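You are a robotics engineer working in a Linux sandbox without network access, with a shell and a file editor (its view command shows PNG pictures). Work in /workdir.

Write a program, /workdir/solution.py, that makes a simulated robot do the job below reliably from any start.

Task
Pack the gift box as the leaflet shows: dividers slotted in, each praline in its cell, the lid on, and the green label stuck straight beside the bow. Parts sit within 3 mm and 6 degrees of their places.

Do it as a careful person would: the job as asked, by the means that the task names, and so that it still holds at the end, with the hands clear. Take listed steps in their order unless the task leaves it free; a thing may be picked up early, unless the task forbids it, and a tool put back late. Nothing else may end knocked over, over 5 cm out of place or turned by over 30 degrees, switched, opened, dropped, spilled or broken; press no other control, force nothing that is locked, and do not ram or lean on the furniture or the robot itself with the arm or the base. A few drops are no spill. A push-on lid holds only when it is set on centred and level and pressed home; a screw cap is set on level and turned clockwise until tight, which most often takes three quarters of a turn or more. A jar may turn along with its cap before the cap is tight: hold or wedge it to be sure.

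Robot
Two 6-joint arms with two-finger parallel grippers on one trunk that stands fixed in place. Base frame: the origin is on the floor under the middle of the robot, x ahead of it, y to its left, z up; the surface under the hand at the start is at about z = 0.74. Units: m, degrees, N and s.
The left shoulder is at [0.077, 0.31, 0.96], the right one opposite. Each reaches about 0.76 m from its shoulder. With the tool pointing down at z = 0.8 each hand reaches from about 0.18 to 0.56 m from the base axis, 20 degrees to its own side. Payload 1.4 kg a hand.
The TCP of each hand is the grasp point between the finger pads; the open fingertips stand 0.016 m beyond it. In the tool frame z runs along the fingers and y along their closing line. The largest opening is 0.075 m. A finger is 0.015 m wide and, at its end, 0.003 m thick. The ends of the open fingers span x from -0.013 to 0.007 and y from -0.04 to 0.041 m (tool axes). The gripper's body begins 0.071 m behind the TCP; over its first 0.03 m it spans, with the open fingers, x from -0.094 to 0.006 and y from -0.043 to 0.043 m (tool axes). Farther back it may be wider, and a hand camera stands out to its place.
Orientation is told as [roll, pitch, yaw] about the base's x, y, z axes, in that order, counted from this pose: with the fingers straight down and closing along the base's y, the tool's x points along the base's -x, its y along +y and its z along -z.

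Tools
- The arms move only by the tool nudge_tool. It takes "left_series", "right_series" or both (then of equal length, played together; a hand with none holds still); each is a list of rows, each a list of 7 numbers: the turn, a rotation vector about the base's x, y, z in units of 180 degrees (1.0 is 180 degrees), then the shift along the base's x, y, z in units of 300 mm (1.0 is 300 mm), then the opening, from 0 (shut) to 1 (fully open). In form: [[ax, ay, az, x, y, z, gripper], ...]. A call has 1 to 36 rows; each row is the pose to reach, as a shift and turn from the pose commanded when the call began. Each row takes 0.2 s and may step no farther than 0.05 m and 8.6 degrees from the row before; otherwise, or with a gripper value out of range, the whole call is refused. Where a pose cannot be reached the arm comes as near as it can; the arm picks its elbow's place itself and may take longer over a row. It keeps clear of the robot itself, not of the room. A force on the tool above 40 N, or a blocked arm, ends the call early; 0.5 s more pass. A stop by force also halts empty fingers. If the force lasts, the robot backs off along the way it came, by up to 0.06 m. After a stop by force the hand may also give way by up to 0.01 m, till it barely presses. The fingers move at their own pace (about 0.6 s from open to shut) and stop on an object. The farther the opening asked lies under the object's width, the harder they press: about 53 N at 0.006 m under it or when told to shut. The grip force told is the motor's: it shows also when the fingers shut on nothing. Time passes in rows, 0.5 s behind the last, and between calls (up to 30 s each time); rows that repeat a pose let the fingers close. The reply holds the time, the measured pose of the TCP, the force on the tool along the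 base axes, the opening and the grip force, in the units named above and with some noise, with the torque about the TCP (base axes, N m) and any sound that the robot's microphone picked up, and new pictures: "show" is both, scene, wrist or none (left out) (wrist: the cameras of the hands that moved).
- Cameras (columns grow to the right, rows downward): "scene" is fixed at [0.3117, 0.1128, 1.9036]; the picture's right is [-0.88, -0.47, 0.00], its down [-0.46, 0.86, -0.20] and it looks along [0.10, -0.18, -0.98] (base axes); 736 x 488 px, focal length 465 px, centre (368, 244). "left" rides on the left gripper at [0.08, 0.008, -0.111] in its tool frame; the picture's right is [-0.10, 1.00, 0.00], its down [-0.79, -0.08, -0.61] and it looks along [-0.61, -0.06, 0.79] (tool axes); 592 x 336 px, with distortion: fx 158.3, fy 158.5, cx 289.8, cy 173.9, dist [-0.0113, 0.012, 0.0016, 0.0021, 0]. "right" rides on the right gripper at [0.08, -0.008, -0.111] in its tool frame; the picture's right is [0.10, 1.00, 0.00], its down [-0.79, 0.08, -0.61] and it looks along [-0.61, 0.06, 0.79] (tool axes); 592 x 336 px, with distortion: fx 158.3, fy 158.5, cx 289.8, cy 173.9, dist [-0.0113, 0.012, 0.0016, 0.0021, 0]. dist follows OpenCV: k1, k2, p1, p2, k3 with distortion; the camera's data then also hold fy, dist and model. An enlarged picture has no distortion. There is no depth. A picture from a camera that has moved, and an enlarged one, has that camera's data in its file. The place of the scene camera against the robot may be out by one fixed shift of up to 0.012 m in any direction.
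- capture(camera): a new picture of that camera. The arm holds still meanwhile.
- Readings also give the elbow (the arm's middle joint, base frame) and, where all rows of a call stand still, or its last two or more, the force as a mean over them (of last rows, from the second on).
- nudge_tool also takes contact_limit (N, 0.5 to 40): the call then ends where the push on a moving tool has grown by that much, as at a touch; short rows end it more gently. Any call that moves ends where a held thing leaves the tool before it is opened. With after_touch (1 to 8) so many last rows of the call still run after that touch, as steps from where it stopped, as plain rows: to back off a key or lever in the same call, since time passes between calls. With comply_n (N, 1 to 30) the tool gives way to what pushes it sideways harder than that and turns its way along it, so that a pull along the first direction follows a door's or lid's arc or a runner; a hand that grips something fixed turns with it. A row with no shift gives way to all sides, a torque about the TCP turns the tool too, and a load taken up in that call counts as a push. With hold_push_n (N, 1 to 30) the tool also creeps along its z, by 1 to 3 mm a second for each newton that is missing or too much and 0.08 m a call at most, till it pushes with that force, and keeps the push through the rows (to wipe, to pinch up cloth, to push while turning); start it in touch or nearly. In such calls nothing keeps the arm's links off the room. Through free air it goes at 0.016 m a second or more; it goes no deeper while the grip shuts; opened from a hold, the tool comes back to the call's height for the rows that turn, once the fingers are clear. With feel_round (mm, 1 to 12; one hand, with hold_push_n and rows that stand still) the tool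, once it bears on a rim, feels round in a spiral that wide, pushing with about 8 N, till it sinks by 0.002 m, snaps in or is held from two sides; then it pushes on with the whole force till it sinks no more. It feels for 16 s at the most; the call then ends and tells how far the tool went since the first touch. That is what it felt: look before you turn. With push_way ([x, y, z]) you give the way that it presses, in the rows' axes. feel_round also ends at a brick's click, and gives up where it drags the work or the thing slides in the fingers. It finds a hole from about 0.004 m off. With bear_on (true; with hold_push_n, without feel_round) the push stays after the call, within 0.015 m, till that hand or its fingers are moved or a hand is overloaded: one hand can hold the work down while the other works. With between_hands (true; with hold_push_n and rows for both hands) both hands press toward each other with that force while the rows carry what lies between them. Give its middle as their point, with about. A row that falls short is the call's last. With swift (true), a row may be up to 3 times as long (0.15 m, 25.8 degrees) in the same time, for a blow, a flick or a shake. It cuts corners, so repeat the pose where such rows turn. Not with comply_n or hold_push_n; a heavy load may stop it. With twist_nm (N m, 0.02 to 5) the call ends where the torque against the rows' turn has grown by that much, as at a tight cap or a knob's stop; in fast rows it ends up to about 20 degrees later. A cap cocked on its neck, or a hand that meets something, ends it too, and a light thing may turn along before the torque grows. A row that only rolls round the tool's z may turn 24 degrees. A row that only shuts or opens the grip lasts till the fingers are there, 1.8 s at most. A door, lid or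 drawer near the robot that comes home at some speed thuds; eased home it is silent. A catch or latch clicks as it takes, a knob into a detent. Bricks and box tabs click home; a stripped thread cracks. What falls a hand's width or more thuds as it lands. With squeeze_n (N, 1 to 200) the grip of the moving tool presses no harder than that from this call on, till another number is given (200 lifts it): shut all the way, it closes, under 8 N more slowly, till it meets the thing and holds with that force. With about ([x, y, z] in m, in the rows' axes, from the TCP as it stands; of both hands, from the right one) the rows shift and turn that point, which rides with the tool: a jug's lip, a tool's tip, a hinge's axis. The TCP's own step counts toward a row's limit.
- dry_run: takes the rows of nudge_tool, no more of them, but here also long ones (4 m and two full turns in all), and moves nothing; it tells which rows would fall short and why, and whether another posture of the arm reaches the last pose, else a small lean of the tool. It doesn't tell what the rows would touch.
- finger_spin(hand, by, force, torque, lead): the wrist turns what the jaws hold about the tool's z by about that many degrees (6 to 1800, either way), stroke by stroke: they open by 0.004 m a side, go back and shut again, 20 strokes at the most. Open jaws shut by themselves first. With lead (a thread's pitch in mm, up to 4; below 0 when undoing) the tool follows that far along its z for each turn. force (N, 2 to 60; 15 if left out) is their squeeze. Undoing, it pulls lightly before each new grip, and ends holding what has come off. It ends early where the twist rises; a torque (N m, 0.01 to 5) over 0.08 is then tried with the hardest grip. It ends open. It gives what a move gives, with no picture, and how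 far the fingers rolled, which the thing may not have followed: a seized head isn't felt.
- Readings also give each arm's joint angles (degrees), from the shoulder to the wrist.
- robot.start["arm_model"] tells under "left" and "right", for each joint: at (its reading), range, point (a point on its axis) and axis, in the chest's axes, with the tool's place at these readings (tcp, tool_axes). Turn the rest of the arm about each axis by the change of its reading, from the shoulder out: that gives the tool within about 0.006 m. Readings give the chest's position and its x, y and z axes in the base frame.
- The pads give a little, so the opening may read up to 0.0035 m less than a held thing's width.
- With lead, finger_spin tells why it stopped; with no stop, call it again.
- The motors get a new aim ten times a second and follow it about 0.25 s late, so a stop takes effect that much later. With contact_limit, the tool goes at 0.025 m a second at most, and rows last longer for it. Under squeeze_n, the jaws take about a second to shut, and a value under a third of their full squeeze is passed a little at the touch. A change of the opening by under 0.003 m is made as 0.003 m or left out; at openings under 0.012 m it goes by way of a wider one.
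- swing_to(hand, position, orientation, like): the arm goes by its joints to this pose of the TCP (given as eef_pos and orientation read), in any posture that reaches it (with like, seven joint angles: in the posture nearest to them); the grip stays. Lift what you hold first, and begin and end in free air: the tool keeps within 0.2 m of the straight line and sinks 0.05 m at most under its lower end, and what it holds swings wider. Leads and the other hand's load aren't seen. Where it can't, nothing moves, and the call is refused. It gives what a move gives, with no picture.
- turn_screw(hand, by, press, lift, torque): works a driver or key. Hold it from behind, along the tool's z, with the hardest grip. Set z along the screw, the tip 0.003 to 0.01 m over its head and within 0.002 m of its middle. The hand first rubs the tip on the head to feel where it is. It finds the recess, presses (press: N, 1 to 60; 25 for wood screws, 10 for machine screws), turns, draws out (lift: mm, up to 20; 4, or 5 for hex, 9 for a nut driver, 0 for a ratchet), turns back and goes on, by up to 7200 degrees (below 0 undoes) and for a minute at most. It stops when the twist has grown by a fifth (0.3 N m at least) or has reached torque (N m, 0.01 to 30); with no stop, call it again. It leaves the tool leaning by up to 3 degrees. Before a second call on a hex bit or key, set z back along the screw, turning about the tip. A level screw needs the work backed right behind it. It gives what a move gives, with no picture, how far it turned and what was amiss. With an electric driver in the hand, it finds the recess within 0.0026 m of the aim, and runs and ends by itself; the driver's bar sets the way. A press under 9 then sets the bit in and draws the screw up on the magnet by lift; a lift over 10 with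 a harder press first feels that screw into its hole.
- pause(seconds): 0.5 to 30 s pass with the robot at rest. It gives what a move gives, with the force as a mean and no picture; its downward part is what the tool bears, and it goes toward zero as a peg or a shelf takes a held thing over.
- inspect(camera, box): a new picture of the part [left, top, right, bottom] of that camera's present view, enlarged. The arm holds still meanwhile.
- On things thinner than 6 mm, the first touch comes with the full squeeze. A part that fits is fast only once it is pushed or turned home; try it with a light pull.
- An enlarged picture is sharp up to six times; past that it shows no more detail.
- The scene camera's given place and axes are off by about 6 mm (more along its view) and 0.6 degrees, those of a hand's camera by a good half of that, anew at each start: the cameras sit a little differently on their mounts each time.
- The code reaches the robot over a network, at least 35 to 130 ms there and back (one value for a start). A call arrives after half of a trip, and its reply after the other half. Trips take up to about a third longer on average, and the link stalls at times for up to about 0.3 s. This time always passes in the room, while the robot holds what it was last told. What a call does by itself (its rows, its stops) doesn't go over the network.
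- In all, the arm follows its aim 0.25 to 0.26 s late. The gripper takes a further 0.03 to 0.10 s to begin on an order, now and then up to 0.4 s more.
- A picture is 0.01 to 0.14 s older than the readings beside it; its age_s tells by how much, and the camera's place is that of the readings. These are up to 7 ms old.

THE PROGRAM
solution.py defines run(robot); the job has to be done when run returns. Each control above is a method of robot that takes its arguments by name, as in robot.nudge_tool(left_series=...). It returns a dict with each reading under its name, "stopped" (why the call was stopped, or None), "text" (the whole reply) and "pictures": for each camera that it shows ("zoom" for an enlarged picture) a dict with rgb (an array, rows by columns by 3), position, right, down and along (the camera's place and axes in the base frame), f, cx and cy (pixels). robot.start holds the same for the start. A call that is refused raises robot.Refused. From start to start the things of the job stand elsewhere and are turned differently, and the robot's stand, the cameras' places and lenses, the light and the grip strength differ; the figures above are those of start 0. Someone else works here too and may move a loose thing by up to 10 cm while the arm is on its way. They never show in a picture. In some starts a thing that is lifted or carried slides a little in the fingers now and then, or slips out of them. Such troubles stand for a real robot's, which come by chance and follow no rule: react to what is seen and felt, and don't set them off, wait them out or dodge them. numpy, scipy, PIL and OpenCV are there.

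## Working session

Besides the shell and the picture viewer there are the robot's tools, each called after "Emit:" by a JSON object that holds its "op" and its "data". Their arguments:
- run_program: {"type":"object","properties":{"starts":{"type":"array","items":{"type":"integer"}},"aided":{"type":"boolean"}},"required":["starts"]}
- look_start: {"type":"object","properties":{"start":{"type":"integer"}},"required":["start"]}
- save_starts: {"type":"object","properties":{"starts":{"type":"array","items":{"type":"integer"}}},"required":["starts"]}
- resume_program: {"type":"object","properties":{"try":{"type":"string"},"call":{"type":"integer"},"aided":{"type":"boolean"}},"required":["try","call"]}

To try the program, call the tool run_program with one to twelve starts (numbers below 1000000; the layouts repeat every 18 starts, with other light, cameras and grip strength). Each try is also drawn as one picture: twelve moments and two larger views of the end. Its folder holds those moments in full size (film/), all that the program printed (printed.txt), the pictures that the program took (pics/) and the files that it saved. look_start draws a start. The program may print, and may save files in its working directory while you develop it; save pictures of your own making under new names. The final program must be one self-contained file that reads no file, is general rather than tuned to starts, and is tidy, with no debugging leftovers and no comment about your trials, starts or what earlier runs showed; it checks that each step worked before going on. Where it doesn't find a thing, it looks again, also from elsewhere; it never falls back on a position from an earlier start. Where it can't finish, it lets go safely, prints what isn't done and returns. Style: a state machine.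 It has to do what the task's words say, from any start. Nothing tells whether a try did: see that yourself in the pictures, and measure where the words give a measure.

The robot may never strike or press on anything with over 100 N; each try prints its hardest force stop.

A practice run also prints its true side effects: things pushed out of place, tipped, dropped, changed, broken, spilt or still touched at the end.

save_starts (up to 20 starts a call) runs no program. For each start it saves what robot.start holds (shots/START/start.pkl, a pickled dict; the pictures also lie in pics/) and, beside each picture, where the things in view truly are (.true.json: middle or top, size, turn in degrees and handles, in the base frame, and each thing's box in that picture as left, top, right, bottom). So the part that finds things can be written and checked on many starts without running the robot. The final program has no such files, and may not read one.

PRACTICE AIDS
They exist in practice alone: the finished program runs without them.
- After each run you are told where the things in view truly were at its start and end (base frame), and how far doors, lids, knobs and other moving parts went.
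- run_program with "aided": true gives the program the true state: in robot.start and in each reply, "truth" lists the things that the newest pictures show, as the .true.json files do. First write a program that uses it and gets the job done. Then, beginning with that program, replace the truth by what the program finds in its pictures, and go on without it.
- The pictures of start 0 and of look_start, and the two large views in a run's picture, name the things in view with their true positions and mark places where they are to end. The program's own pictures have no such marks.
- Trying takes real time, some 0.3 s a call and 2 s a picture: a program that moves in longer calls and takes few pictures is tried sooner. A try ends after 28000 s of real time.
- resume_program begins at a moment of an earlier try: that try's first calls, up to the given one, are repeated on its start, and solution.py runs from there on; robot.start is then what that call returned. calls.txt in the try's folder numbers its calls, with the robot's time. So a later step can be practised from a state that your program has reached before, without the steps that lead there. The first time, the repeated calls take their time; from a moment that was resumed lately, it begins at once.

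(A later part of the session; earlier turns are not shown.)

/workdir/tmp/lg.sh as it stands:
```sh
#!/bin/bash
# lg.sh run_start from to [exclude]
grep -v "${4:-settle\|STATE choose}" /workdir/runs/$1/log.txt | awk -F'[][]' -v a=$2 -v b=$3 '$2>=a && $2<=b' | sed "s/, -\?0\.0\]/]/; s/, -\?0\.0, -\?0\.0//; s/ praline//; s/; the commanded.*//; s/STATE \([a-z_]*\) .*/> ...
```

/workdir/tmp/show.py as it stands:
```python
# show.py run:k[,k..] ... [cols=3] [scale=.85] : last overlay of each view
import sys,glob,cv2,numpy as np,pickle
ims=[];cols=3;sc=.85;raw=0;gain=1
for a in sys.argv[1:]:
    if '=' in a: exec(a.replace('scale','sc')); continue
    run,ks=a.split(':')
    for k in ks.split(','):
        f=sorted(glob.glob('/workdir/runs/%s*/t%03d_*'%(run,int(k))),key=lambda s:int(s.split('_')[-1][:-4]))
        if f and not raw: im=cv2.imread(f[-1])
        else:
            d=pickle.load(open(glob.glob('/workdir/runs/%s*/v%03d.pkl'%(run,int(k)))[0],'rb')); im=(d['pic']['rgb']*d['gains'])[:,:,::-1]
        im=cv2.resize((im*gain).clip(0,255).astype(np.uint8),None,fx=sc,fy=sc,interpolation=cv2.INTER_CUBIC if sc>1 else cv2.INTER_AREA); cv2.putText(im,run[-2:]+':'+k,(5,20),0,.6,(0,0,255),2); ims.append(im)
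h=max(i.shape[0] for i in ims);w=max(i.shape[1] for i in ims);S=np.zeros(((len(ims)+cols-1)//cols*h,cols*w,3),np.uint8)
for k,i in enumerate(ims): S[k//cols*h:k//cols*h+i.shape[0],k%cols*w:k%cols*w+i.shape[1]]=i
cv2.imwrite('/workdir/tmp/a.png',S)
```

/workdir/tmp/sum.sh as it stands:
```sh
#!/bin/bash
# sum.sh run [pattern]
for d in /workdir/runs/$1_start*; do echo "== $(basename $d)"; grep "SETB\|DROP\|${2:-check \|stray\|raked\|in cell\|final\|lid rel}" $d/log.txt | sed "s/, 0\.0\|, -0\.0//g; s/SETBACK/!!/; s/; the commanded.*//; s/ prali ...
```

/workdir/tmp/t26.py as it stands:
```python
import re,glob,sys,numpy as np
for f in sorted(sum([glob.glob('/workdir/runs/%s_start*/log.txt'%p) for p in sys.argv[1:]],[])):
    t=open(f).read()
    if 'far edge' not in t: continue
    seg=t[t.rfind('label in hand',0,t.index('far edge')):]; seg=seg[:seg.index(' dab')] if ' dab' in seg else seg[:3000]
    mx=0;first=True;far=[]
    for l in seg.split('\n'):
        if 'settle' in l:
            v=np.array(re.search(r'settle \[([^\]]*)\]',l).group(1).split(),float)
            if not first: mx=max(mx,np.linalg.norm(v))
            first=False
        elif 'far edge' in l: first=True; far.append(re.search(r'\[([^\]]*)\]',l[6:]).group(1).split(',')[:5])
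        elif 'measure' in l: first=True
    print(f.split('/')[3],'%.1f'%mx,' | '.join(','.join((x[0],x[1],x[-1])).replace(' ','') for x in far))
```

```bash
cd /workdir && tmp/sum.sh 048 "final\|\] label 0\|label in hand" | cut -c1-220 | head -80; ls runs/048_start435
```

```text
== 048_start163
[663] label 0.87 [-2.7, -2.7, 1.7, 0.6, 1.0] 24 0
[671] label in hand 0.90 [-0.9, -0.7, -2.4, 0.8, 1.0, -0.2]
[677] label in hand 0.85 [-1.0, 1.0, -0.4, 0.6, 0.7, 0.2]
[682] label in hand 0.86 [0.1, -0.1, -0.1, -0.1, 0.3, -0.1]
[717] final 0.97 [-0.1, -0.5, -0.1, -0.2, 0.2, 1.1]
== 048_start166
[311] !! the red dome is not where it was
[682] label 0.89 [-4.8, -3.9, 2.1, 0.3, 0.5, 0.1] 20 0
[692] label in hand 0.92 [1.9, 6.8, 1.6, 0.7, 0.9, 0.1]
[698] label in hand 0.92 [-0.7, 0.7, 0.2, 0.1, 0.2, 0.1]
[703] label in hand 0.91 [-0.4, 0.2, -0.4, 0.2, 0.2, 0.1]
[750] final 0.99 [-0.1, -0.5, 0.2, -0.2, -0.1, 0.4]
== 048_start167
[82] !! a divider stands 8 mm high
[578] !! stopped in row 4 (left hand): the held thing left the tool
[723] label 0.89 [-2.0, -4.2, -0.7, -0.2, 1.1, 0.1] 20 0
[730] label in hand 0.92 [-0.0, 5.9, -1.4, 1.0, 0.6, -1.2]
[735] label in hand 0.92 [0.1, 0.3, 0.3, 0.1]
[740] label in hand 0.92 [0.4, 0.2, 0.1]
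[789] final 0.98 [1.0, -0.8, -0.2, -0.2, -0.2, 0.8]
== 048_start169
[694] label 0.73 [-3.9, -0.8, 0.7, 0.7, 0.4, -0.2] 20 0
[705] label in hand 0.91 [-0.2, -1.9, 0.6, 0.9, 0.7]
[711] label in hand 0.91 [-0.4, 0.4, -0.1, -0.2]
[718] label in hand 0.91 [-0.1, 0.4, -0.2, 0.2, 0.2]
[722] label in hand 0.91 [0.0, -0.3, -0.1, 0.1]
[761] final 0.98 [-0.2, -0.6, -0.1, -0.2, -0.2, 0.7]
== 048_start170
[645] label 0.55 [-1.7, -1.3, 0.6, 0.6, -0.3] 16 0
[653] label in hand 0.87 [0.2, -0.9, -3.0, 0.1, 1.3, 0.1]
[659] label in hand 0.90 [-0.2, -0.1, -0.3, -0.2, 0.1]
[665] label in hand 0.90 [-0.8, 1.0, -0.2, 0.2, 0.2]
[671] label in hand 0.91 [0.1, -0.3, -0.1]
[720] final 0.99 [-1.0, 0.3, -0.5, -0.2, -0.2, 0.9]
== 048_start171
[637] label 0.88 [-0.5, -6.1, -2.1, 0.4, 1.6, 0.2] 22 0
[647] label in hand 0.91 [-3.4, 4.5, -1.8, 0.9, 1.6, 0.7]
[653] label in hand 0.91 [-0.6, 0.4, -0.2, -0.2]
[656] label in hand 0.91 [-0.5, -0.1, 0.1, -0.2]
[697] final 0.99 [0.4, -0.1, 0.1, -0.2, -0.2, 0.5]
== 048_start172
[109] !! a divider stands 4 mm high
[256] !! the square milk is not where it was
[623] !! the fingers missed the
[686] label 0.86 [-5.1, 1.0, 2.4, 0.1, -0.1] 20 0
[693] label in hand 0.91 [1.1, 0.6, -3.2, 0.6, 1.5, -0.1]
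[700] label in hand 0.91 [-0.3, 1.1, 0.2, 0.2]
[708] label in hand 0.91 [0.1, 0.1, 0.3, -0.1, -0.5]
[753] final 0.99 [0.4, -0.2, 0.2, -0.2, -0.2, 0.6]
== 048_start174
[38] !! stopped in row 7 (right hand): the held thing left the tool
[673] label 0.68 [-5.1, -3.5, -0.4, 0.3, 0.7, 0.1] 12 0
[683] label in hand 0.92 [2.4, 1.3, -1.0, -0.4, 1.2, -0.9]
[688] label in hand 0.91 [-0.7, 1.3, -0.5, 0.5, 0.1, 0.2]
[692] label in hand 0.90 [-0.7, 0.1, -0.1, -0.1, 0.1]
[732] final 0.98 [1.5, -0.3, -0.1, -0.2, -0.2, 0.4]
== 048_start176
[182] !! a divider stands 17 mm high
[689] label 0.85 [-4.0, -3.1, 2.9, 1.2, 0.2, -0.1] 20 0
[699] label in hand 0.91 [2.1, 7.3, 1.5, -0.1, 0.8, 0.7]
[705] label in hand 0.88 [-0.5, 1.0, -0.7, 0.4, 0.6, 0.1]
[709] label in hand 0.90 [-0.0, 0.2, 0.2, -0.3]
[749] final 0.97 [1.2, -1.0, 0.6, -0.3, -0.1, 0.5]
== 048_start178
[671] label 0.79 [-4.8, -1.3, -1.5, 0.9, 0.6, 0.2] 18 0
[682] label in hand 0.92 [3.5, 1.3, 0.3, 0.1, 1.0, 1.0]
[691] label in hand 0.92 [-0.3, 0.2, -0.3, -0.2, -0.1, 0.1]
[696] label in hand 0.92 [-0.4, 0.3, 0.1, 0.1, 0.1]
[732] final 0.99 [0.6, -0.9, -0.4, -0.2, -0.2, 0.5]
== 048_start179
[626] label 0.89 [-4.0, -0.6, 1.4, -0.3, 0.5, -0.2] 24 0
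[636] label in hand 0.92 [1.8, -1.6, 0.8, 1.0, 0.5]
[644] label in hand 0.92 [-0.7, 0.1, -0.3, 0.3]
[649] label in hand 0.92 [0.7, 0.1]
[690] final 0.98 [-0.5, -0.7, -0.2, -0.2, -0.3, 1.1]
== 048_start435
[676] label 0.80 [-1.7, -4.5, 3.4, 0.2, 0.9, -0.2] 32 -10
[686] label in hand 0.00 [0.0]
[686] !! the label is not seen clearly in the fingers
calls.txt
ck000.pkl
ck002.pkl
ck019.pkl
ck027.pkl
ck034.pkl
ck040.pkl
ck056.pkl
ck064.pkl
ck067.pkl
ck086.pkl
ck092.pkl
ck095.pkl
ck113.pkl
ck123.pkl
ck126.pkl
ck142.pkl
ck149.pkl
ck152.pkl
ck169.pkl
ck179.pkl
ck182.pkl
ck198.pkl
ck204.pkl
ck207.pkl
ck222.pkl
ck233.pkl
ck241.pkl
ck245.pkl
ck252.pkl
ck263.pkl
ck266.pkl
ck274.pkl
ck278.pkl
ck284.pkl
ck294.pkl
ck297.pkl
ck306.pkl
ck310.pkl
ck319.pkl
ck333.pkl
ck336.pkl
ck342.pkl
ck346.pkl
ck353.pkl
ck364.pkl
ck367.pkl
ck376.pkl
ck380.pkl
ck386.pkl
ck400.pkl
ck403.pkl
ck410.pkl
ck414.pkl
ck422.pkl
ck435.pkl
ck438.pkl
ck445.pkl
ck449.pkl
ck457.pkl
ck468.pkl
ck471.pkl
ck479.pkl
ck483.pkl
ck490.pkl
ck503.pkl
ck506.pkl
ck514.pkl
ck518.pkl
ck524.pkl
ck536.pkl
ck539.pkl
ck547.pkl
ck551.pkl
ck560.pkl
ck573.pkl
ck576.pkl
ck584.pkl
ck588.pkl
ck594.pkl
ck608.pkl
ck611.pkl
ck619.pkl
ck623.pkl
ck632.pkl
ck643.pkl
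ck646.pkl
ck656.pkl
ck668.pkl
ck669.pkl
ck682.pkl
ck686.pkl
ck693.pkl
ck702.pkl
ck706.pkl
ck714.pkl
ck718.pkl
ck726.pkl
ck730.pkl
ck738.pkl
ck742.pkl
ck750.pkl
ck754.pkl
ck762.pkl
ck766.pkl
ck774.pkl
ck778.pkl
ck786.pkl
ck790.pkl
ck798.pkl
film
film.png
log.txt
pics
printed.txt
solution.py
t007_001.jpg
t009_002.jpg
t011_003.jpg
t013_004.jpg
t015_005.jpg
t017_006.jpg
t019_007.jpg
t021_008.jpg
t027_009.jpg
t029_010.jpg
t036_011.jpg
t040_012.jpg
t046_013.jpg
t048_014.jpg
t050_015.jpg
t052_016.jpg
t054_017.jpg
t056_018.jpg
t059_019.jpg
t067_020.jpg
t067_021.jpg
t070_022.jpg
t070_023.jpg
t072_024.jpg
t077_025.jpg
t088_026.jpg
t095_027.jpg
t095_028.jpg
t098_029.jpg
t105_030.jpg
t115_031.jpg
t126_032.jpg
t126_033.jpg
t129_034.jpg
t134_035.jpg
t144_036.jpg
t152_037.jpg
t152_038.jpg
t155_039.jpg
t160_040.jpg
t171_041.jpg
t182_042.jpg
t182_043.jpg
t185_044.jpg
t189_045.jpg
t200_046.jpg
t207_047.jpg
t207_048.jpg
t210_049.jpg
t214_050.jpg
t225_051.jpg
t235_052.jpg
t235_053.jpg
t235_054.jpg
t235_055.jpg
t235_056.jpg
t235_057.jpg
t235_058.jpg
t249_059.jpg
t249_060.jpg
t249_061.jpg
t249_062.jpg
t249_063.jpg
t249_064.jpg
t249_065.jpg
t254_066.jpg
t255_067.jpg
t255_068.jpg
t255_069.jpg
t255_070.jpg
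t265_071.jpg
t266_072.jpg
t266_073.jpg
t266_074.jpg
t266_075.jpg
t266_076.jpg
t266_077.jpg
t266_078.jpg
t269_079.jpg
t269_080.jpg
t281_081.jpg
t281_082.jpg
t286_083.jpg
t287_084.jpg
t287_085.jpg
t287_086.jpg
t287_087.jpg
t296_088.jpg
t297_089.jpg
t297_090.jpg
t300_091.jpg
t300_092.jpg
t313_093.jpg
t313_094.jpg
t321_095.jpg
t322_096.jpg
t322_097.jpg
t322_098.jpg
t322_099.jpg
t335_100.jpg
t336_101.jpg
t336_102.jpg
t339_103.jpg
t339_104.jpg
t349_105.jpg
t349_106.jpg
t355_107.jpg
t356_108.jpg
t356_109.jpg
t356_110.jpg
t356_111.jpg
t366_112.jpg
t367_113.jpg
t367_114.jpg
t370_115.jpg
t370_116.jpg
t370_117.jpg
t370_118.jpg
t370_119.jpg
t370_120.jpg
t370_121.jpg
t370_122.jpg
t370_123.jpg
t370_124.jpg
t370_125.jpg
t370_126.jpg
t370_127.jpg
t370_128.jpg
t383_129.jpg
t383_130.jpg
t388_131.jpg
t389_132.jpg
t389_133.jpg
t389_134.jpg
t389_135.jpg
t402_136.jpg
t403_137.jpg
t403_138.jpg
t406_139.jpg
t406_140.jpg
t406_141.jpg
t406_142.jpg
t406_143.jpg
t406_144.jpg
t406_145.jpg
t406_146.jpg
t406_147.jpg
t406_148.jpg
t406_149.jpg
t406_150.jpg
t406_151.jpg
t406_152.jpg
t406_153.jpg
t406_154.jpg
t406_155.jpg
t406_156.jpg
t406_157.jpg
t406_158.jpg
t406_159.jpg
t406_160.jpg
t406_161.jpg
t406_162.jpg
t406_163.jpg
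t406_164.jpg
t406_165.jpg
t406_166.jpg
t406_167.jpg
t406_168.jpg
t406_169.jpg
t406_170.jpg
t406_171.jpg
t406_172.jpg
t406_173.jpg
t406_174.jpg
t406_175.jpg
t406_176.jpg
t406_177.jpg
t406_178.jpg
t406_179.jpg
t406_180.jpg
t406_181.jpg
t406_182.jpg
t406_183.jpg
t406_184.jpg
t406_185.jpg
t406_186.jpg
t406_187.jpg
t406_188.jpg
t406_189.jpg
t406_190.jpg
t406_191.jpg
t406_192.jpg
t406_193.jpg
t417_194.jpg
t417_195.jpg
t417_196.jpg
t417_197.jpg
t417_198.jpg
t417_199.jpg
t417_200.jpg
t417_201.jpg
t417_202.jpg
t417_203.jpg
t417_204.jpg
t417_205.jpg
t417_206.jpg
t417_207.jpg
t417_208.jpg
t417_209.jpg
t417_210.jpg
t417_211.jpg
t417_212.jpg
t417_213.jpg
t417_214.jpg
t417_215.jpg
t417_216.jpg
t417_217.jpg
t417_218.jpg
t417_219.jpg
t417_220.jpg
t417_221.jpg
t417_222.jpg
t417_223.jpg
t417_224.jpg
t417_225.jpg
t417_226.jpg
t417_227.jpg
t417_228.jpg
t424_229.jpg
t425_230.jpg
t425_231.jpg
t425_232.jpg
t425_233.jpg
t437_234.jpg
t438_235.jpg
t438_236.jpg
t438_237.jpg
t438_238.jpg
t438_239.jpg
t441_240.jpg
t441_241.jpg
t452_242.jpg
t452_243.jpg
t459_244.jpg
t460_245.jpg
t460_246.jpg
t460_247.jpg
t460_248.jpg
t470_249.jpg
t471_250.jpg
t471_251.jpg
t474_252.jpg
t474_253.jpg
t486_254.jpg
t486_255.jpg
t492_256.jpg
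t493_257.jpg
t493_258.jpg
t493_259.jpg
t493_260.jpg
t505_261.jpg
t506_262.jpg
t506_263.jpg
t509_264.jpg
t509_265.jpg
t509_266.jpg
t509_267.jpg
t509_268.jpg
t509_269.jpg
t509_270.jpg
t521_271.jpg
t521_272.jpg
t521_273.jpg
t521_274.jpg
t521_275.jpg
t521_276.jpg
t521_277.jpg
t526_278.jpg
t527_279.jpg
t527_280.jpg
t527_281.jpg
t527_282.jpg
t538_283.jpg
t539_284.jpg
t539_285.jpg
t539_286.jpg
t539_287.jpg
t539_288.jpg
t539_289.jpg
t539_290.jpg
t542_291.jpg
t542_292.jpg
t554_293.jpg
t554_294.jpg
t562_295.jpg
t563_296.jpg
t563_297.jpg
t563_298.jpg
t563_299.jpg
t575_300.jpg
t576_301.jpg
t576_302.jpg
t579_303.jpg
t579_304.jpg
t579_305.jpg
t579_306.jpg
t579_307.jpg
t579_308.jpg
t579_309.jpg
t579_310.jpg
t579_311.jpg
t579_312.jpg
t579_313.jpg
t579_314.jpg
t579_315.jpg
t579_316.jpg
t579_317.jpg
t579_318.jpg
t579_319.jpg
t579_320.jpg
t579_321.jpg
t579_322.jpg
t579_323.jpg
t579_324.jpg
t579_325.jpg
t579_326.jpg
t579_327.jpg
t579_328.jpg
t579_329.jpg
t579_330.jpg
t579_331.jpg
t579_332.jpg
t579_333.jpg
t579_334.jpg
t579_335.jpg
t579_336.jpg
t579_337.jpg
t579_338.jpg
t579_339.jpg
t579_340.jpg
t581_341.jpg
t581_342.jpg
t581_343.jpg
t581_344.jpg
t581_345.jpg
t581_346.jpg
t581_347.jpg
t581_348.jpg
t581_349.jpg
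t581_350.jpg
t581_351.jpg
t581_352.jpg
t581_353.jpg
t581_354.jpg
t581_355.jpg
t581_356.jpg
t581_357.jpg
t581_358.jpg
t581_359.jpg
t581_360.jpg
t581_361.jpg
t581_362.jpg
t581_363.jpg
t581_364.jpg
t581_365.jpg
t581_366.jpg
t581_367.jpg
t581_368.jpg
t581_369.jpg
t581_370.jpg
t581_371.jpg
t581_372.jpg
t581_373.jpg
t581_374.jpg
t581_375.jpg
t581_376.jpg
t581_377.jpg
t581_378.jpg
t581_379.jpg
t581_380.jpg
t581_381.jpg
t581_382.jpg
t581_383.jpg
t581_384.jpg
t581_385.jpg
t581_386.jpg
t591_387.jpg
t591_388.jpg
t596_389.jpg
t597_390.jpg
t597_391.jpg
t597_392.jpg
t597_393.jpg
t610_394.jpg
t611_395.jpg
t611_396.jpg
t614_397.jpg
t614_398.jpg
t614_399.jpg
t614_400.jpg
t614_401.jpg
t614_402.jpg
t614_403.jpg
t614_404.jpg
t614_405.jpg
t614_406.jpg
t614_407.jpg
t614_408.jpg
t614_409.jpg
t614_410.jpg
t614_411.jpg
t614_412.jpg
t614_413.jpg
t614_414.jpg
t614_415.jpg
t614_416.jpg
t614_417.jpg
t614_418.jpg
t614_419.jpg
t614_420.jpg
t614_421.jpg
t614_422.jpg
t614_423.jpg
t614_424.jpg
t614_425.jpg
t614_426.jpg
t614_427.jpg
t614_428.jpg
t614_429.jpg
t614_430.jpg
t614_431.jpg
t614_432.jpg
t614_433.jpg
t614_434.jpg
t614_435.jpg
t614_436.jpg
t614_437.jpg
t614_438.jpg
t614_439.jpg
t614_440.jpg
t614_441.jpg
t614_442.jpg
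t614_443.jpg
t614_444.jpg
t614_445.jpg
t614_446.jpg
t614_447.jpg
t614_448.jpg
t614_449.jpg
t614_450.jpg
t614_451.jpg
t614_452.jpg
t614_453.jpg
t614_454.jpg
t614_455.jpg
t614_456.jpg
t614_457.jpg
t614_458.jpg
t614_459.jpg
t614_460.jpg
t614_461.jpg
t614_462.jpg
t614_463.jpg
t614_464.jpg
t614_465.jpg
t614_466.jpg
t614_467.jpg
t614_468.jpg
t614_469.jpg
t614_470.jpg
t626_471.jpg
t626_472.jpg
t626_473.jpg
t626_474.jpg
t626_475.jpg
t626_476.jpg
t626_477.jpg
t626_478.jpg
t626_479.jpg
t626_480.jpg
t626_481.jpg
t626_482.jpg
t626_483.jpg
t626_484.jpg
t626_485.jpg
t626_486.jpg
t626_487.jpg
t626_488.jpg
t626_489.jpg
t626_490.jpg
t626_491.jpg
t626_492.jpg
t626_493.jpg
t626_494.jpg
t626_495.jpg
t626_496.jpg
t626_497.jpg
t626_498.jpg
t626_499.jpg
t626_500.jpg
t626_501.jpg
t626_502.jpg
t626_503.jpg
t626_504.jpg
t626_505.jpg
t626_506.jpg
t626_507.jpg
t626_508.jpg
t626_509.jpg
t626_510.jpg
t626_511.jpg
t626_512.jpg
t626_513.jpg
t626_514.jpg
t626_515.jpg
t626_516.jpg
t626_517.jpg
t626_518.jpg
t626_519.jpg
t626_520.jpg
t626_521.jpg
t626_522.jpg
t626_523.jpg
t626_524.jpg
t626_525.jpg
t634_526.jpg
t635_527.jpg
t635_528.jpg
t635_529.jpg
t635_530.jpg
t645_531.jpg
t646_532.jpg
t646_533.jpg
t646_534.jpg
t646_535.jpg
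t646_536.jpg
t648_537.jpg
t650_538.jpg
t658_539.jpg
t658_540.jpg
t659_541.jpg
t669_542.jpg
t669_543.jpg
t672_544.jpg
t674_545.jpg
t676_546.jpg
t685_547.jpg
t685_548.jpg
t686_549.jpg
t696_550.jpg
t698_551.jpg
t700_552.jpg
t702_553.jpg
t708_554.jpg
t710_555.jpg
t712_556.jpg
t714_557.jpg
t720_558.jpg
t722_559.jpg
t724_560.jpg
t726_561.jpg
t732_562.jpg
t734_563.jpg
t736_564.jpg
t738_565.jpg
t744_566.jpg
t746_567.jpg
t748_568.jpg
t750_569.jpg
t756_570.jpg
t758_571.jpg
t760_572.jpg
t762_573.jpg
t768_574.jpg
t770_575.jpg
t772_576.jpg
t774_577.jpg
t780_578.jpg
t782_579.jpg
t784_580.jpg
t786_581.jpg
t792_582.jpg
t794_583.jpg
t796_584.jpg
t798_585.jpg
truth001.pkl
truth002.pkl
truth003.pkl
truth004.pkl
truth005.pkl
truth006.pkl
truth007.pkl
truth008.pkl
truth009.pkl
truth010.pkl
truth011.pkl
truth012.pkl
truth013.pkl
truth014.pkl
truth015.pkl
truth016.pkl
truth017.pkl
truth018.pkl
truth019.pkl
truth020.pkl
truth021.pkl
truth022.pkl
truth023.pkl
truth024.pkl
truth025.pkl
truth026.pkl
truth027.pkl
truth028.pkl
truth029.pkl
truth030.pkl
truth031.pkl
truth032.pkl
truth033.pkl
truth034.pkl
truth035.pkl
truth036.pkl
truth037.pkl
truth038.pkl
truth039.pkl
truth040.pkl
truth041.pkl
truth042.pkl
truth043.pkl
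truth044.pkl
truth045.pkl
truth046.pkl
truth047.pkl
truth048.pkl
truth049.pkl
truth050.pkl
truth051.pkl
truth052.pkl
truth053.pkl
truth054.pkl
truth055.pkl
truth056.pkl
truth057.pkl
truth058.pkl
truth059.pkl
truth060.pkl
truth061.pkl
truth062.pkl
truth063.pkl
truth064.pkl
truth065.pkl
truth066.pkl
truth067.pkl
truth068.pkl
truth069.pkl
truth070.pkl
truth071.pkl
truth072.pkl
truth073.pkl
truth074.pkl
truth075.pkl
truth076.pkl
truth077.pkl
truth078.pkl
truth079.pkl
truth080.pkl
truth081.pkl
truth082.pkl
truth083.pkl
truth084.pkl
truth085.pkl
truth086.pkl
truth087.pkl
truth088.pkl
truth089.pkl
truth090.pkl
truth091.pkl
truth092.pkl
truth093.pkl
truth094.pkl
truth095.pkl
truth096.pkl
truth097.pkl
truth098.pkl
truth099.pkl
truth100.pkl
truth101.pkl
truth102.pkl
truth103.pkl
truth104.pkl
truth105.pkl
truth106.pkl
truth107.pkl
truth108.pkl
truth109.pkl
truth110.pkl
truth111.pkl
truth112.pkl
truth113.pkl
truth114.pkl
truth115.pkl
truth116.pkl
truth117.pkl
truth118.pkl
truth119.pkl
truth120.pkl
truth121.pkl
truth122.pkl
truth123.pkl
truth124.pkl
truth125.pkl
truth126.pkl
truth127.pkl
truth128.pkl
truth129.pkl
truth130.pkl
truth131.pkl
truth132.pkl
truth133.pkl
truth134.pkl
truth135.pkl
truth136.pkl
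truth137.pkl
truth138.pkl
truth139.pkl
truth140.pkl
truth141.pkl
truth142.pkl
truth143.pkl
truth144.pkl
truth145.pkl
truth146.pkl
truth147.pkl
truth148.pkl
truth149.pkl
truth150.pkl
truth151.pkl
truth152.pkl
truth153.pkl
truth154.pkl
truth155.pkl
truth156.pkl
truth157.pkl
truth158.pkl
truth159.pkl
truth160.pkl
truth161.pkl
truth162.pkl
truth163.pkl
truth164.pkl
truth165.pkl
truth166.pkl
truth167.pkl
truth168.pkl
truth169.pkl
truth170.pkl
truth171.pkl
truth172.pkl
truth173.pkl
truth174.pkl
truth175.pkl
truth176.pkl
truth177.pkl
truth178.pkl
truth179.pkl
truth180.pkl
truth181.pkl
truth182.pkl
truth183.pkl
truth184.pkl
truth185.pkl
truth186.pkl
truth187.pkl
truth188.pkl
truth189.pkl
truth190.pkl
truth191.pkl
truth192.pkl
truth193.pkl
truth194.pkl
truth195.pkl
truth196.pkl
truth197.pkl
truth198.pkl
truth199.pkl
truth200.pkl
truth201.pkl
truth202.pkl
truth203.pkl
truth204.pkl
truth205.pkl
truth206.pkl
truth207.pkl
truth208.pkl
truth209.pkl
truth210.pkl
truth211.pkl
truth212.pkl
truth213.pkl
truth214.pkl
truth215.pkl
truth216.pkl
truth217.pkl
truth218.pkl
truth219.pkl
truth220.pkl
truth221.pkl
truth222.pkl
truth223.pkl
truth224.pkl
truth225.pkl
truth226.pkl
truth227.pkl
truth228.pkl
truth229.pkl
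truth230.pkl
truth231.pkl
truth232.pkl
truth233.pkl
truth234.pkl
truth235.pkl
truth236.pkl
truth237.pkl
truth238.pkl
truth239.pkl
truth240.pkl
truth241.pkl
truth242.pkl
truth243.pkl
truth244.pkl
truth245.pkl
truth246.pkl
truth247.pkl
truth248.pkl
truth249.pkl
truth250.pkl
truth251.pkl
truth252.pkl
truth253.pkl
truth254.pkl
truth255.pkl
truth256.pkl
truth257.pkl
truth258.pkl
truth259.pkl
truth260.pkl
truth261.pkl
truth262.pkl
truth263.pkl
truth264.pkl
truth265.pkl
truth266.pkl
truth267.pkl
truth268.pkl
truth269.pkl
truth270.pkl
truth271.pkl
truth272.pkl
truth273.pkl
truth274.pkl
truth275.pkl
truth276.pkl
truth277.pkl
truth278.pkl
truth279.pkl
truth280.pkl
truth281.pkl
truth282.pkl
truth283.pkl
truth284.pkl
truth285.pkl
truth286.pkl
truth287.pkl
truth288.pkl
truth289.pkl
truth290.pkl
truth291.pkl
truth292.pkl
truth293.pkl
truth294.pkl
truth295.pkl
truth296.pkl
truth297.pkl
truth298.pkl
truth299.pkl
truth300.pkl
truth301.pkl
truth302.pkl
truth303.pkl
truth304.pkl
truth305.pkl
truth306.pkl
truth307.pkl
truth308.pkl
truth309.pkl
truth310.pkl
truth311.pkl
truth312.pkl
truth313.pkl
truth314.pkl
truth315.pkl
truth316.pkl
truth317.pkl
truth318.pkl
truth319.pkl
truth320.pkl
truth321.pkl
truth322.pkl
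truth323.pkl
truth324.pkl
truth325.pkl
truth326.pkl
truth327.pkl
truth328.pkl
truth329.pkl
truth330.pkl
truth331.pkl
truth332.pkl
truth333.pkl
truth334.pkl
truth335.pkl
truth336.pkl
truth337.pkl
truth338.pkl
truth339.pkl
truth340.pkl
truth341.pkl
truth342.pkl
truth343.pkl
truth344.pkl
truth345.pkl
truth346.pkl
truth347.pkl
truth348.pkl
truth349.pkl
truth350.pkl
truth351.pkl
truth352.pkl
truth353.pkl
truth354.pkl
truth355.pkl
truth356.pkl
truth357.pkl
truth358.pkl
truth359.pkl
truth360.pkl
truth361.pkl
truth362.pkl
truth363.pkl
truth364.pkl
truth365.pkl
truth366.pkl
truth367.pkl
truth368.pkl
truth369.pkl
truth370.pkl
truth371.pkl
truth372.pkl
truth373.pkl
truth374.pkl
truth375.pkl
truth376.pkl
truth377.pkl
truth378.pkl
truth379.pkl
truth380.pkl
truth381.pkl
truth382.pkl
truth383.pkl
truth384.pkl
truth385.pkl
truth386.pkl
truth387.pkl
truth388.pkl
truth389.pkl
truth390.pkl
truth391.pkl
truth392.pkl
truth393.pkl
truth394.pkl
truth395.pkl
truth396.pkl
truth397.pkl
truth398.pkl
truth399.pkl
truth400.pkl
truth401.pkl
truth402.pkl
truth403.pkl
truth404.pkl
truth405.pkl
truth406.pkl
truth407.pkl
truth408.pkl
truth409.pkl
truth410.pkl
truth411.pkl
truth412.pkl
truth413.pkl
truth414.pkl
truth415.pkl
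truth416.pkl
truth417.pkl
truth418.pkl
truth419.pkl
truth420.pkl
truth421.pkl
truth422.pkl
truth423.pkl
truth424.pkl
truth425.pkl
truth426.pkl
truth427.pkl
truth428.pkl
truth429.pkl
truth430.pkl
truth431.pkl
truth432.pkl
truth433.pkl
truth434.pkl
truth435.pkl
truth436.pkl
truth437.pkl
truth438.pkl
truth439.pkl
truth440.pkl
truth441.pkl
truth442.pkl
truth443.pkl
truth444.pkl
truth445.pkl
truth446.pkl
truth447.pkl
truth448.pkl
truth449.pkl
truth450.pkl
truth451.pkl
truth452.pkl
truth453.pkl
truth454.pkl
truth455.pkl
truth456.pkl
truth457.pkl
truth458.pkl
truth459.pkl
truth460.pkl
truth461.pkl
truth462.pkl
truth463.pkl
truth464.pkl
truth465.pkl
truth466.pkl
truth467.pkl
truth468.pkl
truth469.pkl
truth470.pkl
truth471.pkl
truth472.pkl
truth473.pkl
truth474.pkl
truth475.pkl
truth476.pkl
truth477.pkl
truth478.pkl
truth479.pkl
truth480.pkl
truth481.pkl
truth482.pkl
truth483.pkl
truth484.pkl
truth485.pkl
truth486.pkl
truth487.pkl
truth488.pkl
truth489.pkl
truth490.pkl
truth491.pkl
truth492.pkl
truth493.pkl
truth494.pkl
truth495.pkl
truth496.pkl
truth497.pkl
truth498.pkl
truth499.pkl
truth500.pkl
truth501.pkl
truth502.pkl
truth503.pkl
truth504.pkl
truth505.pkl
truth506.pkl
truth507.pkl
truth508.pkl
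truth509.pkl
truth510.pkl
truth511.pkl
truth512.pkl
truth513.pkl
truth514.pkl
truth515.pkl
truth516.pkl
truth517.pkl
truth518.pkl
truth519.pkl
truth520.pkl
truth521.pkl
truth522.pkl
truth523.pkl
truth524.pkl
truth525.pkl
truth526.pkl
truth527.pkl
truth528.pkl
truth529.pkl
truth530.pkl
truth531.pkl
truth532.pkl
truth533.pkl
truth534.pkl
truth535.pkl
truth536.pkl
truth537.pkl
truth538.pkl
truth539.pkl
truth540.pkl
truth541.pkl
truth542.pkl
truth543.pkl
truth544.pkl
truth545.pkl
truth546.pkl
truth547.pkl
truth548.pkl
truth549.pkl
truth550.pkl
truth551.pkl
truth552.pkl
truth553.pkl
truth554.pkl
truth555.pkl
truth556.pkl
truth557.pkl
truth558.pkl
truth559.pkl
truth560.pkl
truth561.pkl
truth562.pkl
truth563.pkl
truth564.pkl
truth565.pkl
truth566.pkl
truth567.pkl
truth568.pkl
truth569.pkl
truth570.pkl
truth571.pkl
truth572.pkl
truth573.pkl
truth574.pkl
truth575.pkl
truth576.pkl
truth577.pkl
truth578.pkl
truth579.pkl
truth580.pkl
truth581.pkl
truth582.pkl
truth583.pkl
truth584.pkl
truth585.pkl
truth586.pkl
truth587.pkl
truth588.pkl
truth589.pkl
truth590.pkl
truth591.pkl
truth592.pkl
truth593.pkl
truth594.pkl
truth595.pkl
truth596.pkl
truth597.pkl
truth598.pkl
truth599.pkl
truth600.pkl
truth601.pkl
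truth602.pkl
truth603.pkl
truth604.pkl
truth605.pkl
truth606.pkl
truth607.pkl
truth608.pkl
truth609.pkl
truth610.pkl
truth611.pkl
truth612.pkl
truth613.pkl
truth614.pkl
truth615.pkl
truth616.pkl
truth617.pkl
truth618.pkl
truth619.pkl
truth620.pkl
truth621.pkl
truth622.pkl
truth623.pkl
truth624.pkl
truth625.pkl
truth626.pkl
truth627.pkl
truth628.pkl
truth629.pkl
truth630.pkl
truth631.pkl
truth632.pkl
truth633.pkl
truth634.pkl
truth635.pkl
truth636.pkl
truth637.pkl
truth638.pkl
truth639.pkl
truth640.pkl
truth641.pkl
truth642.pkl
truth643.pkl
truth644.pkl
truth645.pkl
truth646.pkl
truth647.pkl
truth648.pkl
truth649.pkl
truth650.pkl
truth651.pkl
truth652.pkl
truth653.pkl
truth654.pkl
truth655.pkl
truth656.pkl
truth657.pkl
truth658.pkl
truth659.pkl
truth660.pkl
truth661.pkl
truth662.pkl
truth663.pkl
truth664.pkl
truth665.pkl
truth666.pkl
truth667.pkl
truth668.pkl
truth669.pkl
truth670.pkl
truth671.pkl
truth672.pkl
truth673.pkl
truth674.pkl
truth675.pkl
truth676.pkl
truth677.pkl
truth678.pkl
truth679.pkl
truth680.pkl
truth681.pkl
truth682.pkl
truth683.pkl
truth684.pkl
truth685.pkl
truth686.pkl
truth687.pkl
truth688.pkl
truth689.pkl
truth690.pkl
truth691.pkl
truth692.pkl
truth693.pkl
truth694.pkl
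truth695.pkl
truth696.pkl
truth697.pkl
truth698.pkl
truth699.pkl
truth700.pkl
truth701.pkl
truth702.pkl
truth703.pkl
truth704.pkl
truth705.pkl
truth706.pkl
truth707.pkl
truth708.pkl
truth709.pkl
truth710.pkl
truth711.pkl
truth712.pkl
truth713.pkl
truth714.pkl
truth715.pkl
truth716.pkl
truth717.pkl
truth718.pkl
truth719.pkl
truth720.pkl
truth721.pkl
truth722.pkl
truth723.pkl
truth724.pkl
truth725.pkl
truth726.pkl
truth727.pkl
truth728.pkl
truth729.pkl
truth730.pkl
truth731.pkl
truth732.pkl
truth733.pkl
truth734.pkl
truth735.pkl
truth736.pkl
truth737.pkl
truth738.pkl
truth739.pkl
truth740.pkl
truth741.pkl
truth742.pkl
truth743.pkl
truth744.pkl
truth745.pkl
truth746.pkl
truth747.pkl
truth748.pkl
truth749.pkl
truth750.pkl
truth751.pkl
truth752.pkl
truth753.pkl
truth754.pkl
truth755.pkl
truth756.pkl
truth757.pkl
truth758.pkl
truth759.pkl
truth760.pkl
truth761.pkl
truth762.pkl
truth763.pkl
truth764.pkl
truth765.pkl
truth766.pkl
truth767.pkl
truth768.pkl
truth769.pkl
truth770.pkl
truth771.pkl
truth772.pkl
truth773.pkl
truth774.pkl
truth775.pkl
truth776.pkl
truth777.pkl
truth778.pkl
truth779.pkl
truth780.pkl
truth781.pkl
truth782.pkl
truth783.pkl
truth784.pkl
truth785.pkl
truth786.pkl
truth787.pkl
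truth788.pkl
truth789.pkl
truth790.pkl
truth791.pkl
truth792.pkl
truth793.pkl
truth794.pkl
truth795.pkl
truth796.pkl
truth797.pkl
truth798.pkl
truth799.pkl
v005.pkl
v007.pkl
v009.pkl
v011.pkl
v013.pkl
v015.pkl
v017.pkl
v019.pkl
v021.pkl
v023.pkl
v025.pkl
v027.pkl
v029.pkl
v036.pkl
v040.pkl
v044.pkl
v046.pkl
v048.pkl
v050.pkl
v052.pkl
v054.pkl
v056.pkl
v059.pkl
v067.pkl
v070.pkl
v072.pkl
v077.pkl
v088.pkl
v095.pkl
v098.pkl
v105.pkl
v115.pkl
v126.pkl
v129.pkl
v134.pkl
v144.pkl
v152.pkl
v155.pkl
v160.pkl
v171.pkl
v182.pkl
v185.pkl
v189.pkl
v200.pkl
v207.pkl
v210.pkl
v214.pkl
v225.pkl
v227.pkl
v229.pkl
v231.pkl
v233.pkl
v235.pkl
v249.pkl
v254.pkl
v255.pkl
v265.pkl
v266.pkl
v269.pkl
v281.pkl
v286.pkl
v287.pkl
v296.pkl
v297.pkl
v300.pkl
v313.pkl
v321.pkl
v322.pkl
v335.pkl
v336.pkl
v339.pkl
v349.pkl
v355.pkl
v356.pkl
v366.pkl
v367.pkl
v370.pkl
v383.pkl
v388.pkl
v389.pkl
v402.pkl
v403.pkl
v406.pkl
v417.pkl
v424.pkl
v425.pkl
v437.pkl
v438.pkl
v441.pkl
v452.pkl
v459.pkl
v460.pkl
v470.pkl
v471.pkl
v474.pkl
v486.pkl
v492.pkl
v493.pkl
v505.pkl
v506.pkl
v509.pkl
v521.pkl
v526.pkl
v527.pkl
v538.pkl
v539.pkl
v542.pkl
v554.pkl
v562.pkl
v563.pkl
v575.pkl
v576.pkl
v579.pkl
v581.pkl
v591.pkl
v596.pkl
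v597.pkl
v610.pkl
v611.pkl
v614.pkl
v626.pkl
v634.pkl
v635.pkl
v645.pkl
v646.pkl
v648.pkl
v650.pkl
v658.pkl
v659.pkl
v669.pkl
v672.pkl
v674.pkl
v676.pkl
v685.pkl
v686.pkl
v696.pkl
v698.pkl
v700.pkl
v702.pkl
v708.pkl
v710.pkl
v712.pkl
v714.pkl
v720.pkl
v722.pkl
v724.pkl
v726.pkl
v732.pkl
v734.pkl
v736.pkl
v738.pkl
v744.pkl
v746.pkl
v748.pkl
v750.pkl
v756.pkl
v758.pkl
v760.pkl
v762.pkl
v768.pkl
v770.pkl
v772.pkl
v774.pkl
v780.pkl
v782.pkl
v784.pkl
v786.pkl
v792.pkl
v794.pkl
v796.pkl
v798.pkl
```

```bash
cd /workdir && python tmp/stat.py 048 | tail -30; python tmp/t26.py 048 | tail -20
```

```text
163 centred 1 worst true (1, 'pink') [1.0, -0.9] worst seen (2, 'green') [-0.4, -1.3]
166 centred 1 worst true (2, 'green') [-1.5, 1.5] worst seen (1, 'dark') [0.4, -1.5]
167 centred 1 worst true (2, 'pink') [-1.7, 1.0] worst seen (2, 'pink') [-1.3, 1.1]
169 centred 1 worst true (1, 'pink') [0.1, 1.9] worst seen (1, 'green') [1.0, -1.6]
170 centred 0 worst true (2, 'pink') [1.4, 0.1] worst seen (2, 'square') [-1.3, 1.1]
171 centred 0 worst true (1, 'white') [-0.9, -2.0] worst seen (1, 'white') [-0.7, -1.4]
172 centred 0 worst true (2, 'square') [-1.5, -0.5] worst seen (1, 'dark') [0.6, -1.5]
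174 centred 0 worst true (2, 'pink') [0.4, -2.2] worst seen (2, 'pink') [0.4, -1.6]
176 centred 0 worst true (2, 'green') [0.5, 1.9] worst seen (2, 'red') [0.6, 1.3]
178 centred 1 worst true (1, 'dark') [1.7, -0.2] worst seen (2, 'dark') [-1.5, -0.5]
179 centred 0 worst true (1, 'dark') [2.0, 0.1] worst seen (1, 'dark') [1.4, -0.9]
435 centred 0 worst true (2, 'square') [-0.5, 1.9] worst seen (2, 'pink') [0.1, -1.9]
(1, 'dark') 12 seen [ 0.81 -0.78] [0.53 0.62] true [ 0.96 -0.47] [0.69 0.55] seen-true [-0.15 -0.31] [0.36 0.69] 
(1, 'green') 12 seen [0.2  0.18] [0.68 0.99] true [0.04 0.14] [0.86 1.16] seen-true [-0.01  0.01] [0.22 0.61] yaw 0.6
(1, 'pink') 12 seen [-0.12  0.04] [0.43 1.05] true [ 0.02 -0.02] [0.45 1.15] seen-true [-0.13  0.07] [0.22 0.35] 
(1, 'red') 12 seen [-0.47 -0.02] [0.45 0.54] true [nan nan] [nan nan] seen-true [nan nan] [nan nan] 
(1, 'square') 12 seen [-0.28 -0.14] [0.55 0.73] true [0.21 0.06] [0.69 0.8 ] seen-true [-0.49 -0.2 ] [0.41 0.36] yaw 49.7
(1, 'white') 12 seen [ 0.12 -0.82] [0.76 0.59] true [ 0.37 -0.49] [0.74 0.67] seen-true [-0.24 -0.32] [0.39 0.4 ] 
(2, 'dark') 12 seen [-0.44  0.13] [0.48 0.58] true [-0.32 -0.06] [0.47 0.66] seen-true [-0.12  0.19] [0.25 0.71] 
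(2, 'green') 12 seen [ 0.09 -0.21] [0.58 0.98] true [0.3  0.06] [0.97 1.35] seen-true [-0.18  0.12] [0.41 0.64] yaw 0.6
(2, 'pink') 12 seen [-0.11 -0.22] [0.67 1.08] true [-0.03 -0.29] [0.8  1.09] seen-true [-0.07  0.07] [0.27 0.33] 
(2, 'red') 12 seen [ 0.32 -0.27] [0.65 0.76] true [nan nan] [nan nan] seen-true [nan nan] [nan nan] 
(2, 'square') 12 seen [-0.6   0.19] [0.59 0.95] true [-0.67  0.19] [0.63 1.06] seen-true [0.08 0.  ] [0.54 0.36] yaw 0.1
(2, 'white') 12 seen [-0.08  0.16] [0.67 0.44] true [-0.19 -0.15] [0.89 0.66] seen-true [0.11 0.31] [0.4  0.46] 
all [-0.05 -0.15 -1.27  0.05 -0.12 -1.31  0.03 -0.53] [ 0.7   0.87 14.93  0.83  0.94 14.75  0.52  0.67]
048_start163 0.3 -0.2,1.6,14.3 | -0.3,0.5,13.1 | 0.9,0.5,9.5
048_start166 1.3 -0.1,0.2,23.6 | 0.1,0.4,19.0 | 1.7,0.4,17.2 | 1.5,-0.5,16.3 | 1.3,-0.3,15.7
048_start167 1.3 -1.4,0.8,20.7 | 0.3,1.2,17.3 | 1.2,-0.8,13.5 | 1.4,-0.9,16.1 | 1.3,-0.6,16.6
048_start169 0.0 -0.8,1.5,22.1 | 1.1,0.8,17.4 | 1.0,-0.1,15.0
048_start170 1.6 -0.2,0.4,19.6 | 0.8,1.2,17.4 | 2.0,-0.6,15.6 | 1.2,-0.7,13.9 | 0.5,0.7,13.7
048_start171 0.3 -1.0,3.1,21.4 | 1.2,0.0,16.4 | 0.9,0.2,13.6
048_start172 1.8 -0.3,-0.3,22.2 | -0.1,0.5,17.8 | 1.6,-0.9,14.1 | 1.3,-0.8,16.0 | 0.5,0.5,16.0
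048_start174 1.0 0.2,0.7,23.7 | 1.8,-1.9,19.2 | 1.2,-0.4,18.7
048_start176 0.9 -0.3,-0.2,24.2 | 1.1,-0.5,19.3 | 0.8,-0.3,17.9
048_start178 1.0 -1.1,0.8,19.1 | 1.7,-0.2,16.4 | 1.4,-0.2,13.1
048_start179 1.9 -0.3,0.0,20.0 | 0.7,1.2,18.2 | 0.9,-0.0,15.1/workdir/tmp/stat.py:20: RuntimeWarning: Mean of empty slice
  a=np.array(D[k]); print(k,len(a),'seen',np.nanmean(a[:,:2],0),np.nanstd(a[:,:2],0),'true',np.nanmean(a[:,3:5],0),np.nanstd(a[:,3:5],0),'seen-true',np.nanmean(a[:,:2]-a[:,3:5],0),np.nanstd(a[:,:2]-a[:,3:5],0),'yaw %.1f'%a[:,2].std() if k[1] in('square','green') else '')
numpy/lib/_nanfunctions_impl.py:2015: RuntimeWarning: Degrees of freedom <= 0 for slice.
  var = nanvar(a, axis=axis, dtype=dtype, out=out, ddof=ddof,
```

```bash
cd /workdir && W=200 tmp/lg.sh 048_start435 668 700 | head -70; python tmp/show.py cols=3 scale=.85 048_start435:676,685,686 
```

```text
[668] >check_lid
[669] measure closed box 0.71 [361.7, -159.1, 741.1, 0.4, -0.5, 149.2]
[669] ribbon 0.99 [-0.5, 2.6, 2.2, 0.1, -0.1, 0.1]
[669] >take_label
[672] recognise label 0.91 0.98 [374.3, 321.9, 820.4, 0.4, 2.2, -0.9]
[674] measure label 0.97 [374.3, 321.8, 817.7, 0.6, 0.9, -0.7]
[676] label 0.80 [-1.7, -4.5, 3.4, 0.2, 0.9, -0.2] 32 -10
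[681] pinched 0.0 [0.1, 0.7, -0.6]
[682] >aim_label
[685] measure closed box 0.72 [362.7, -160.5, 740.5, 0.4, -0.4, 149.3]
[685] ribbon 0.98 [0.4, 1.4, 0.0]
[686] label in hand 0.00 [0.0, 0.0, 0.0]
[686] SETBACK the label is not seen clearly in the fingers
[686] >recover
[693] >take_label
[696] recognise label 0.00 0.00 [150.0, -770.0, 816.0, -90.7]
[698] recognise label 0.00 0.00 [150.0, -770.0, 816.0, -90.7]
[700] recognise label 0.00 0.00 [150.0, -770.0, 816.0, -90.7]
```

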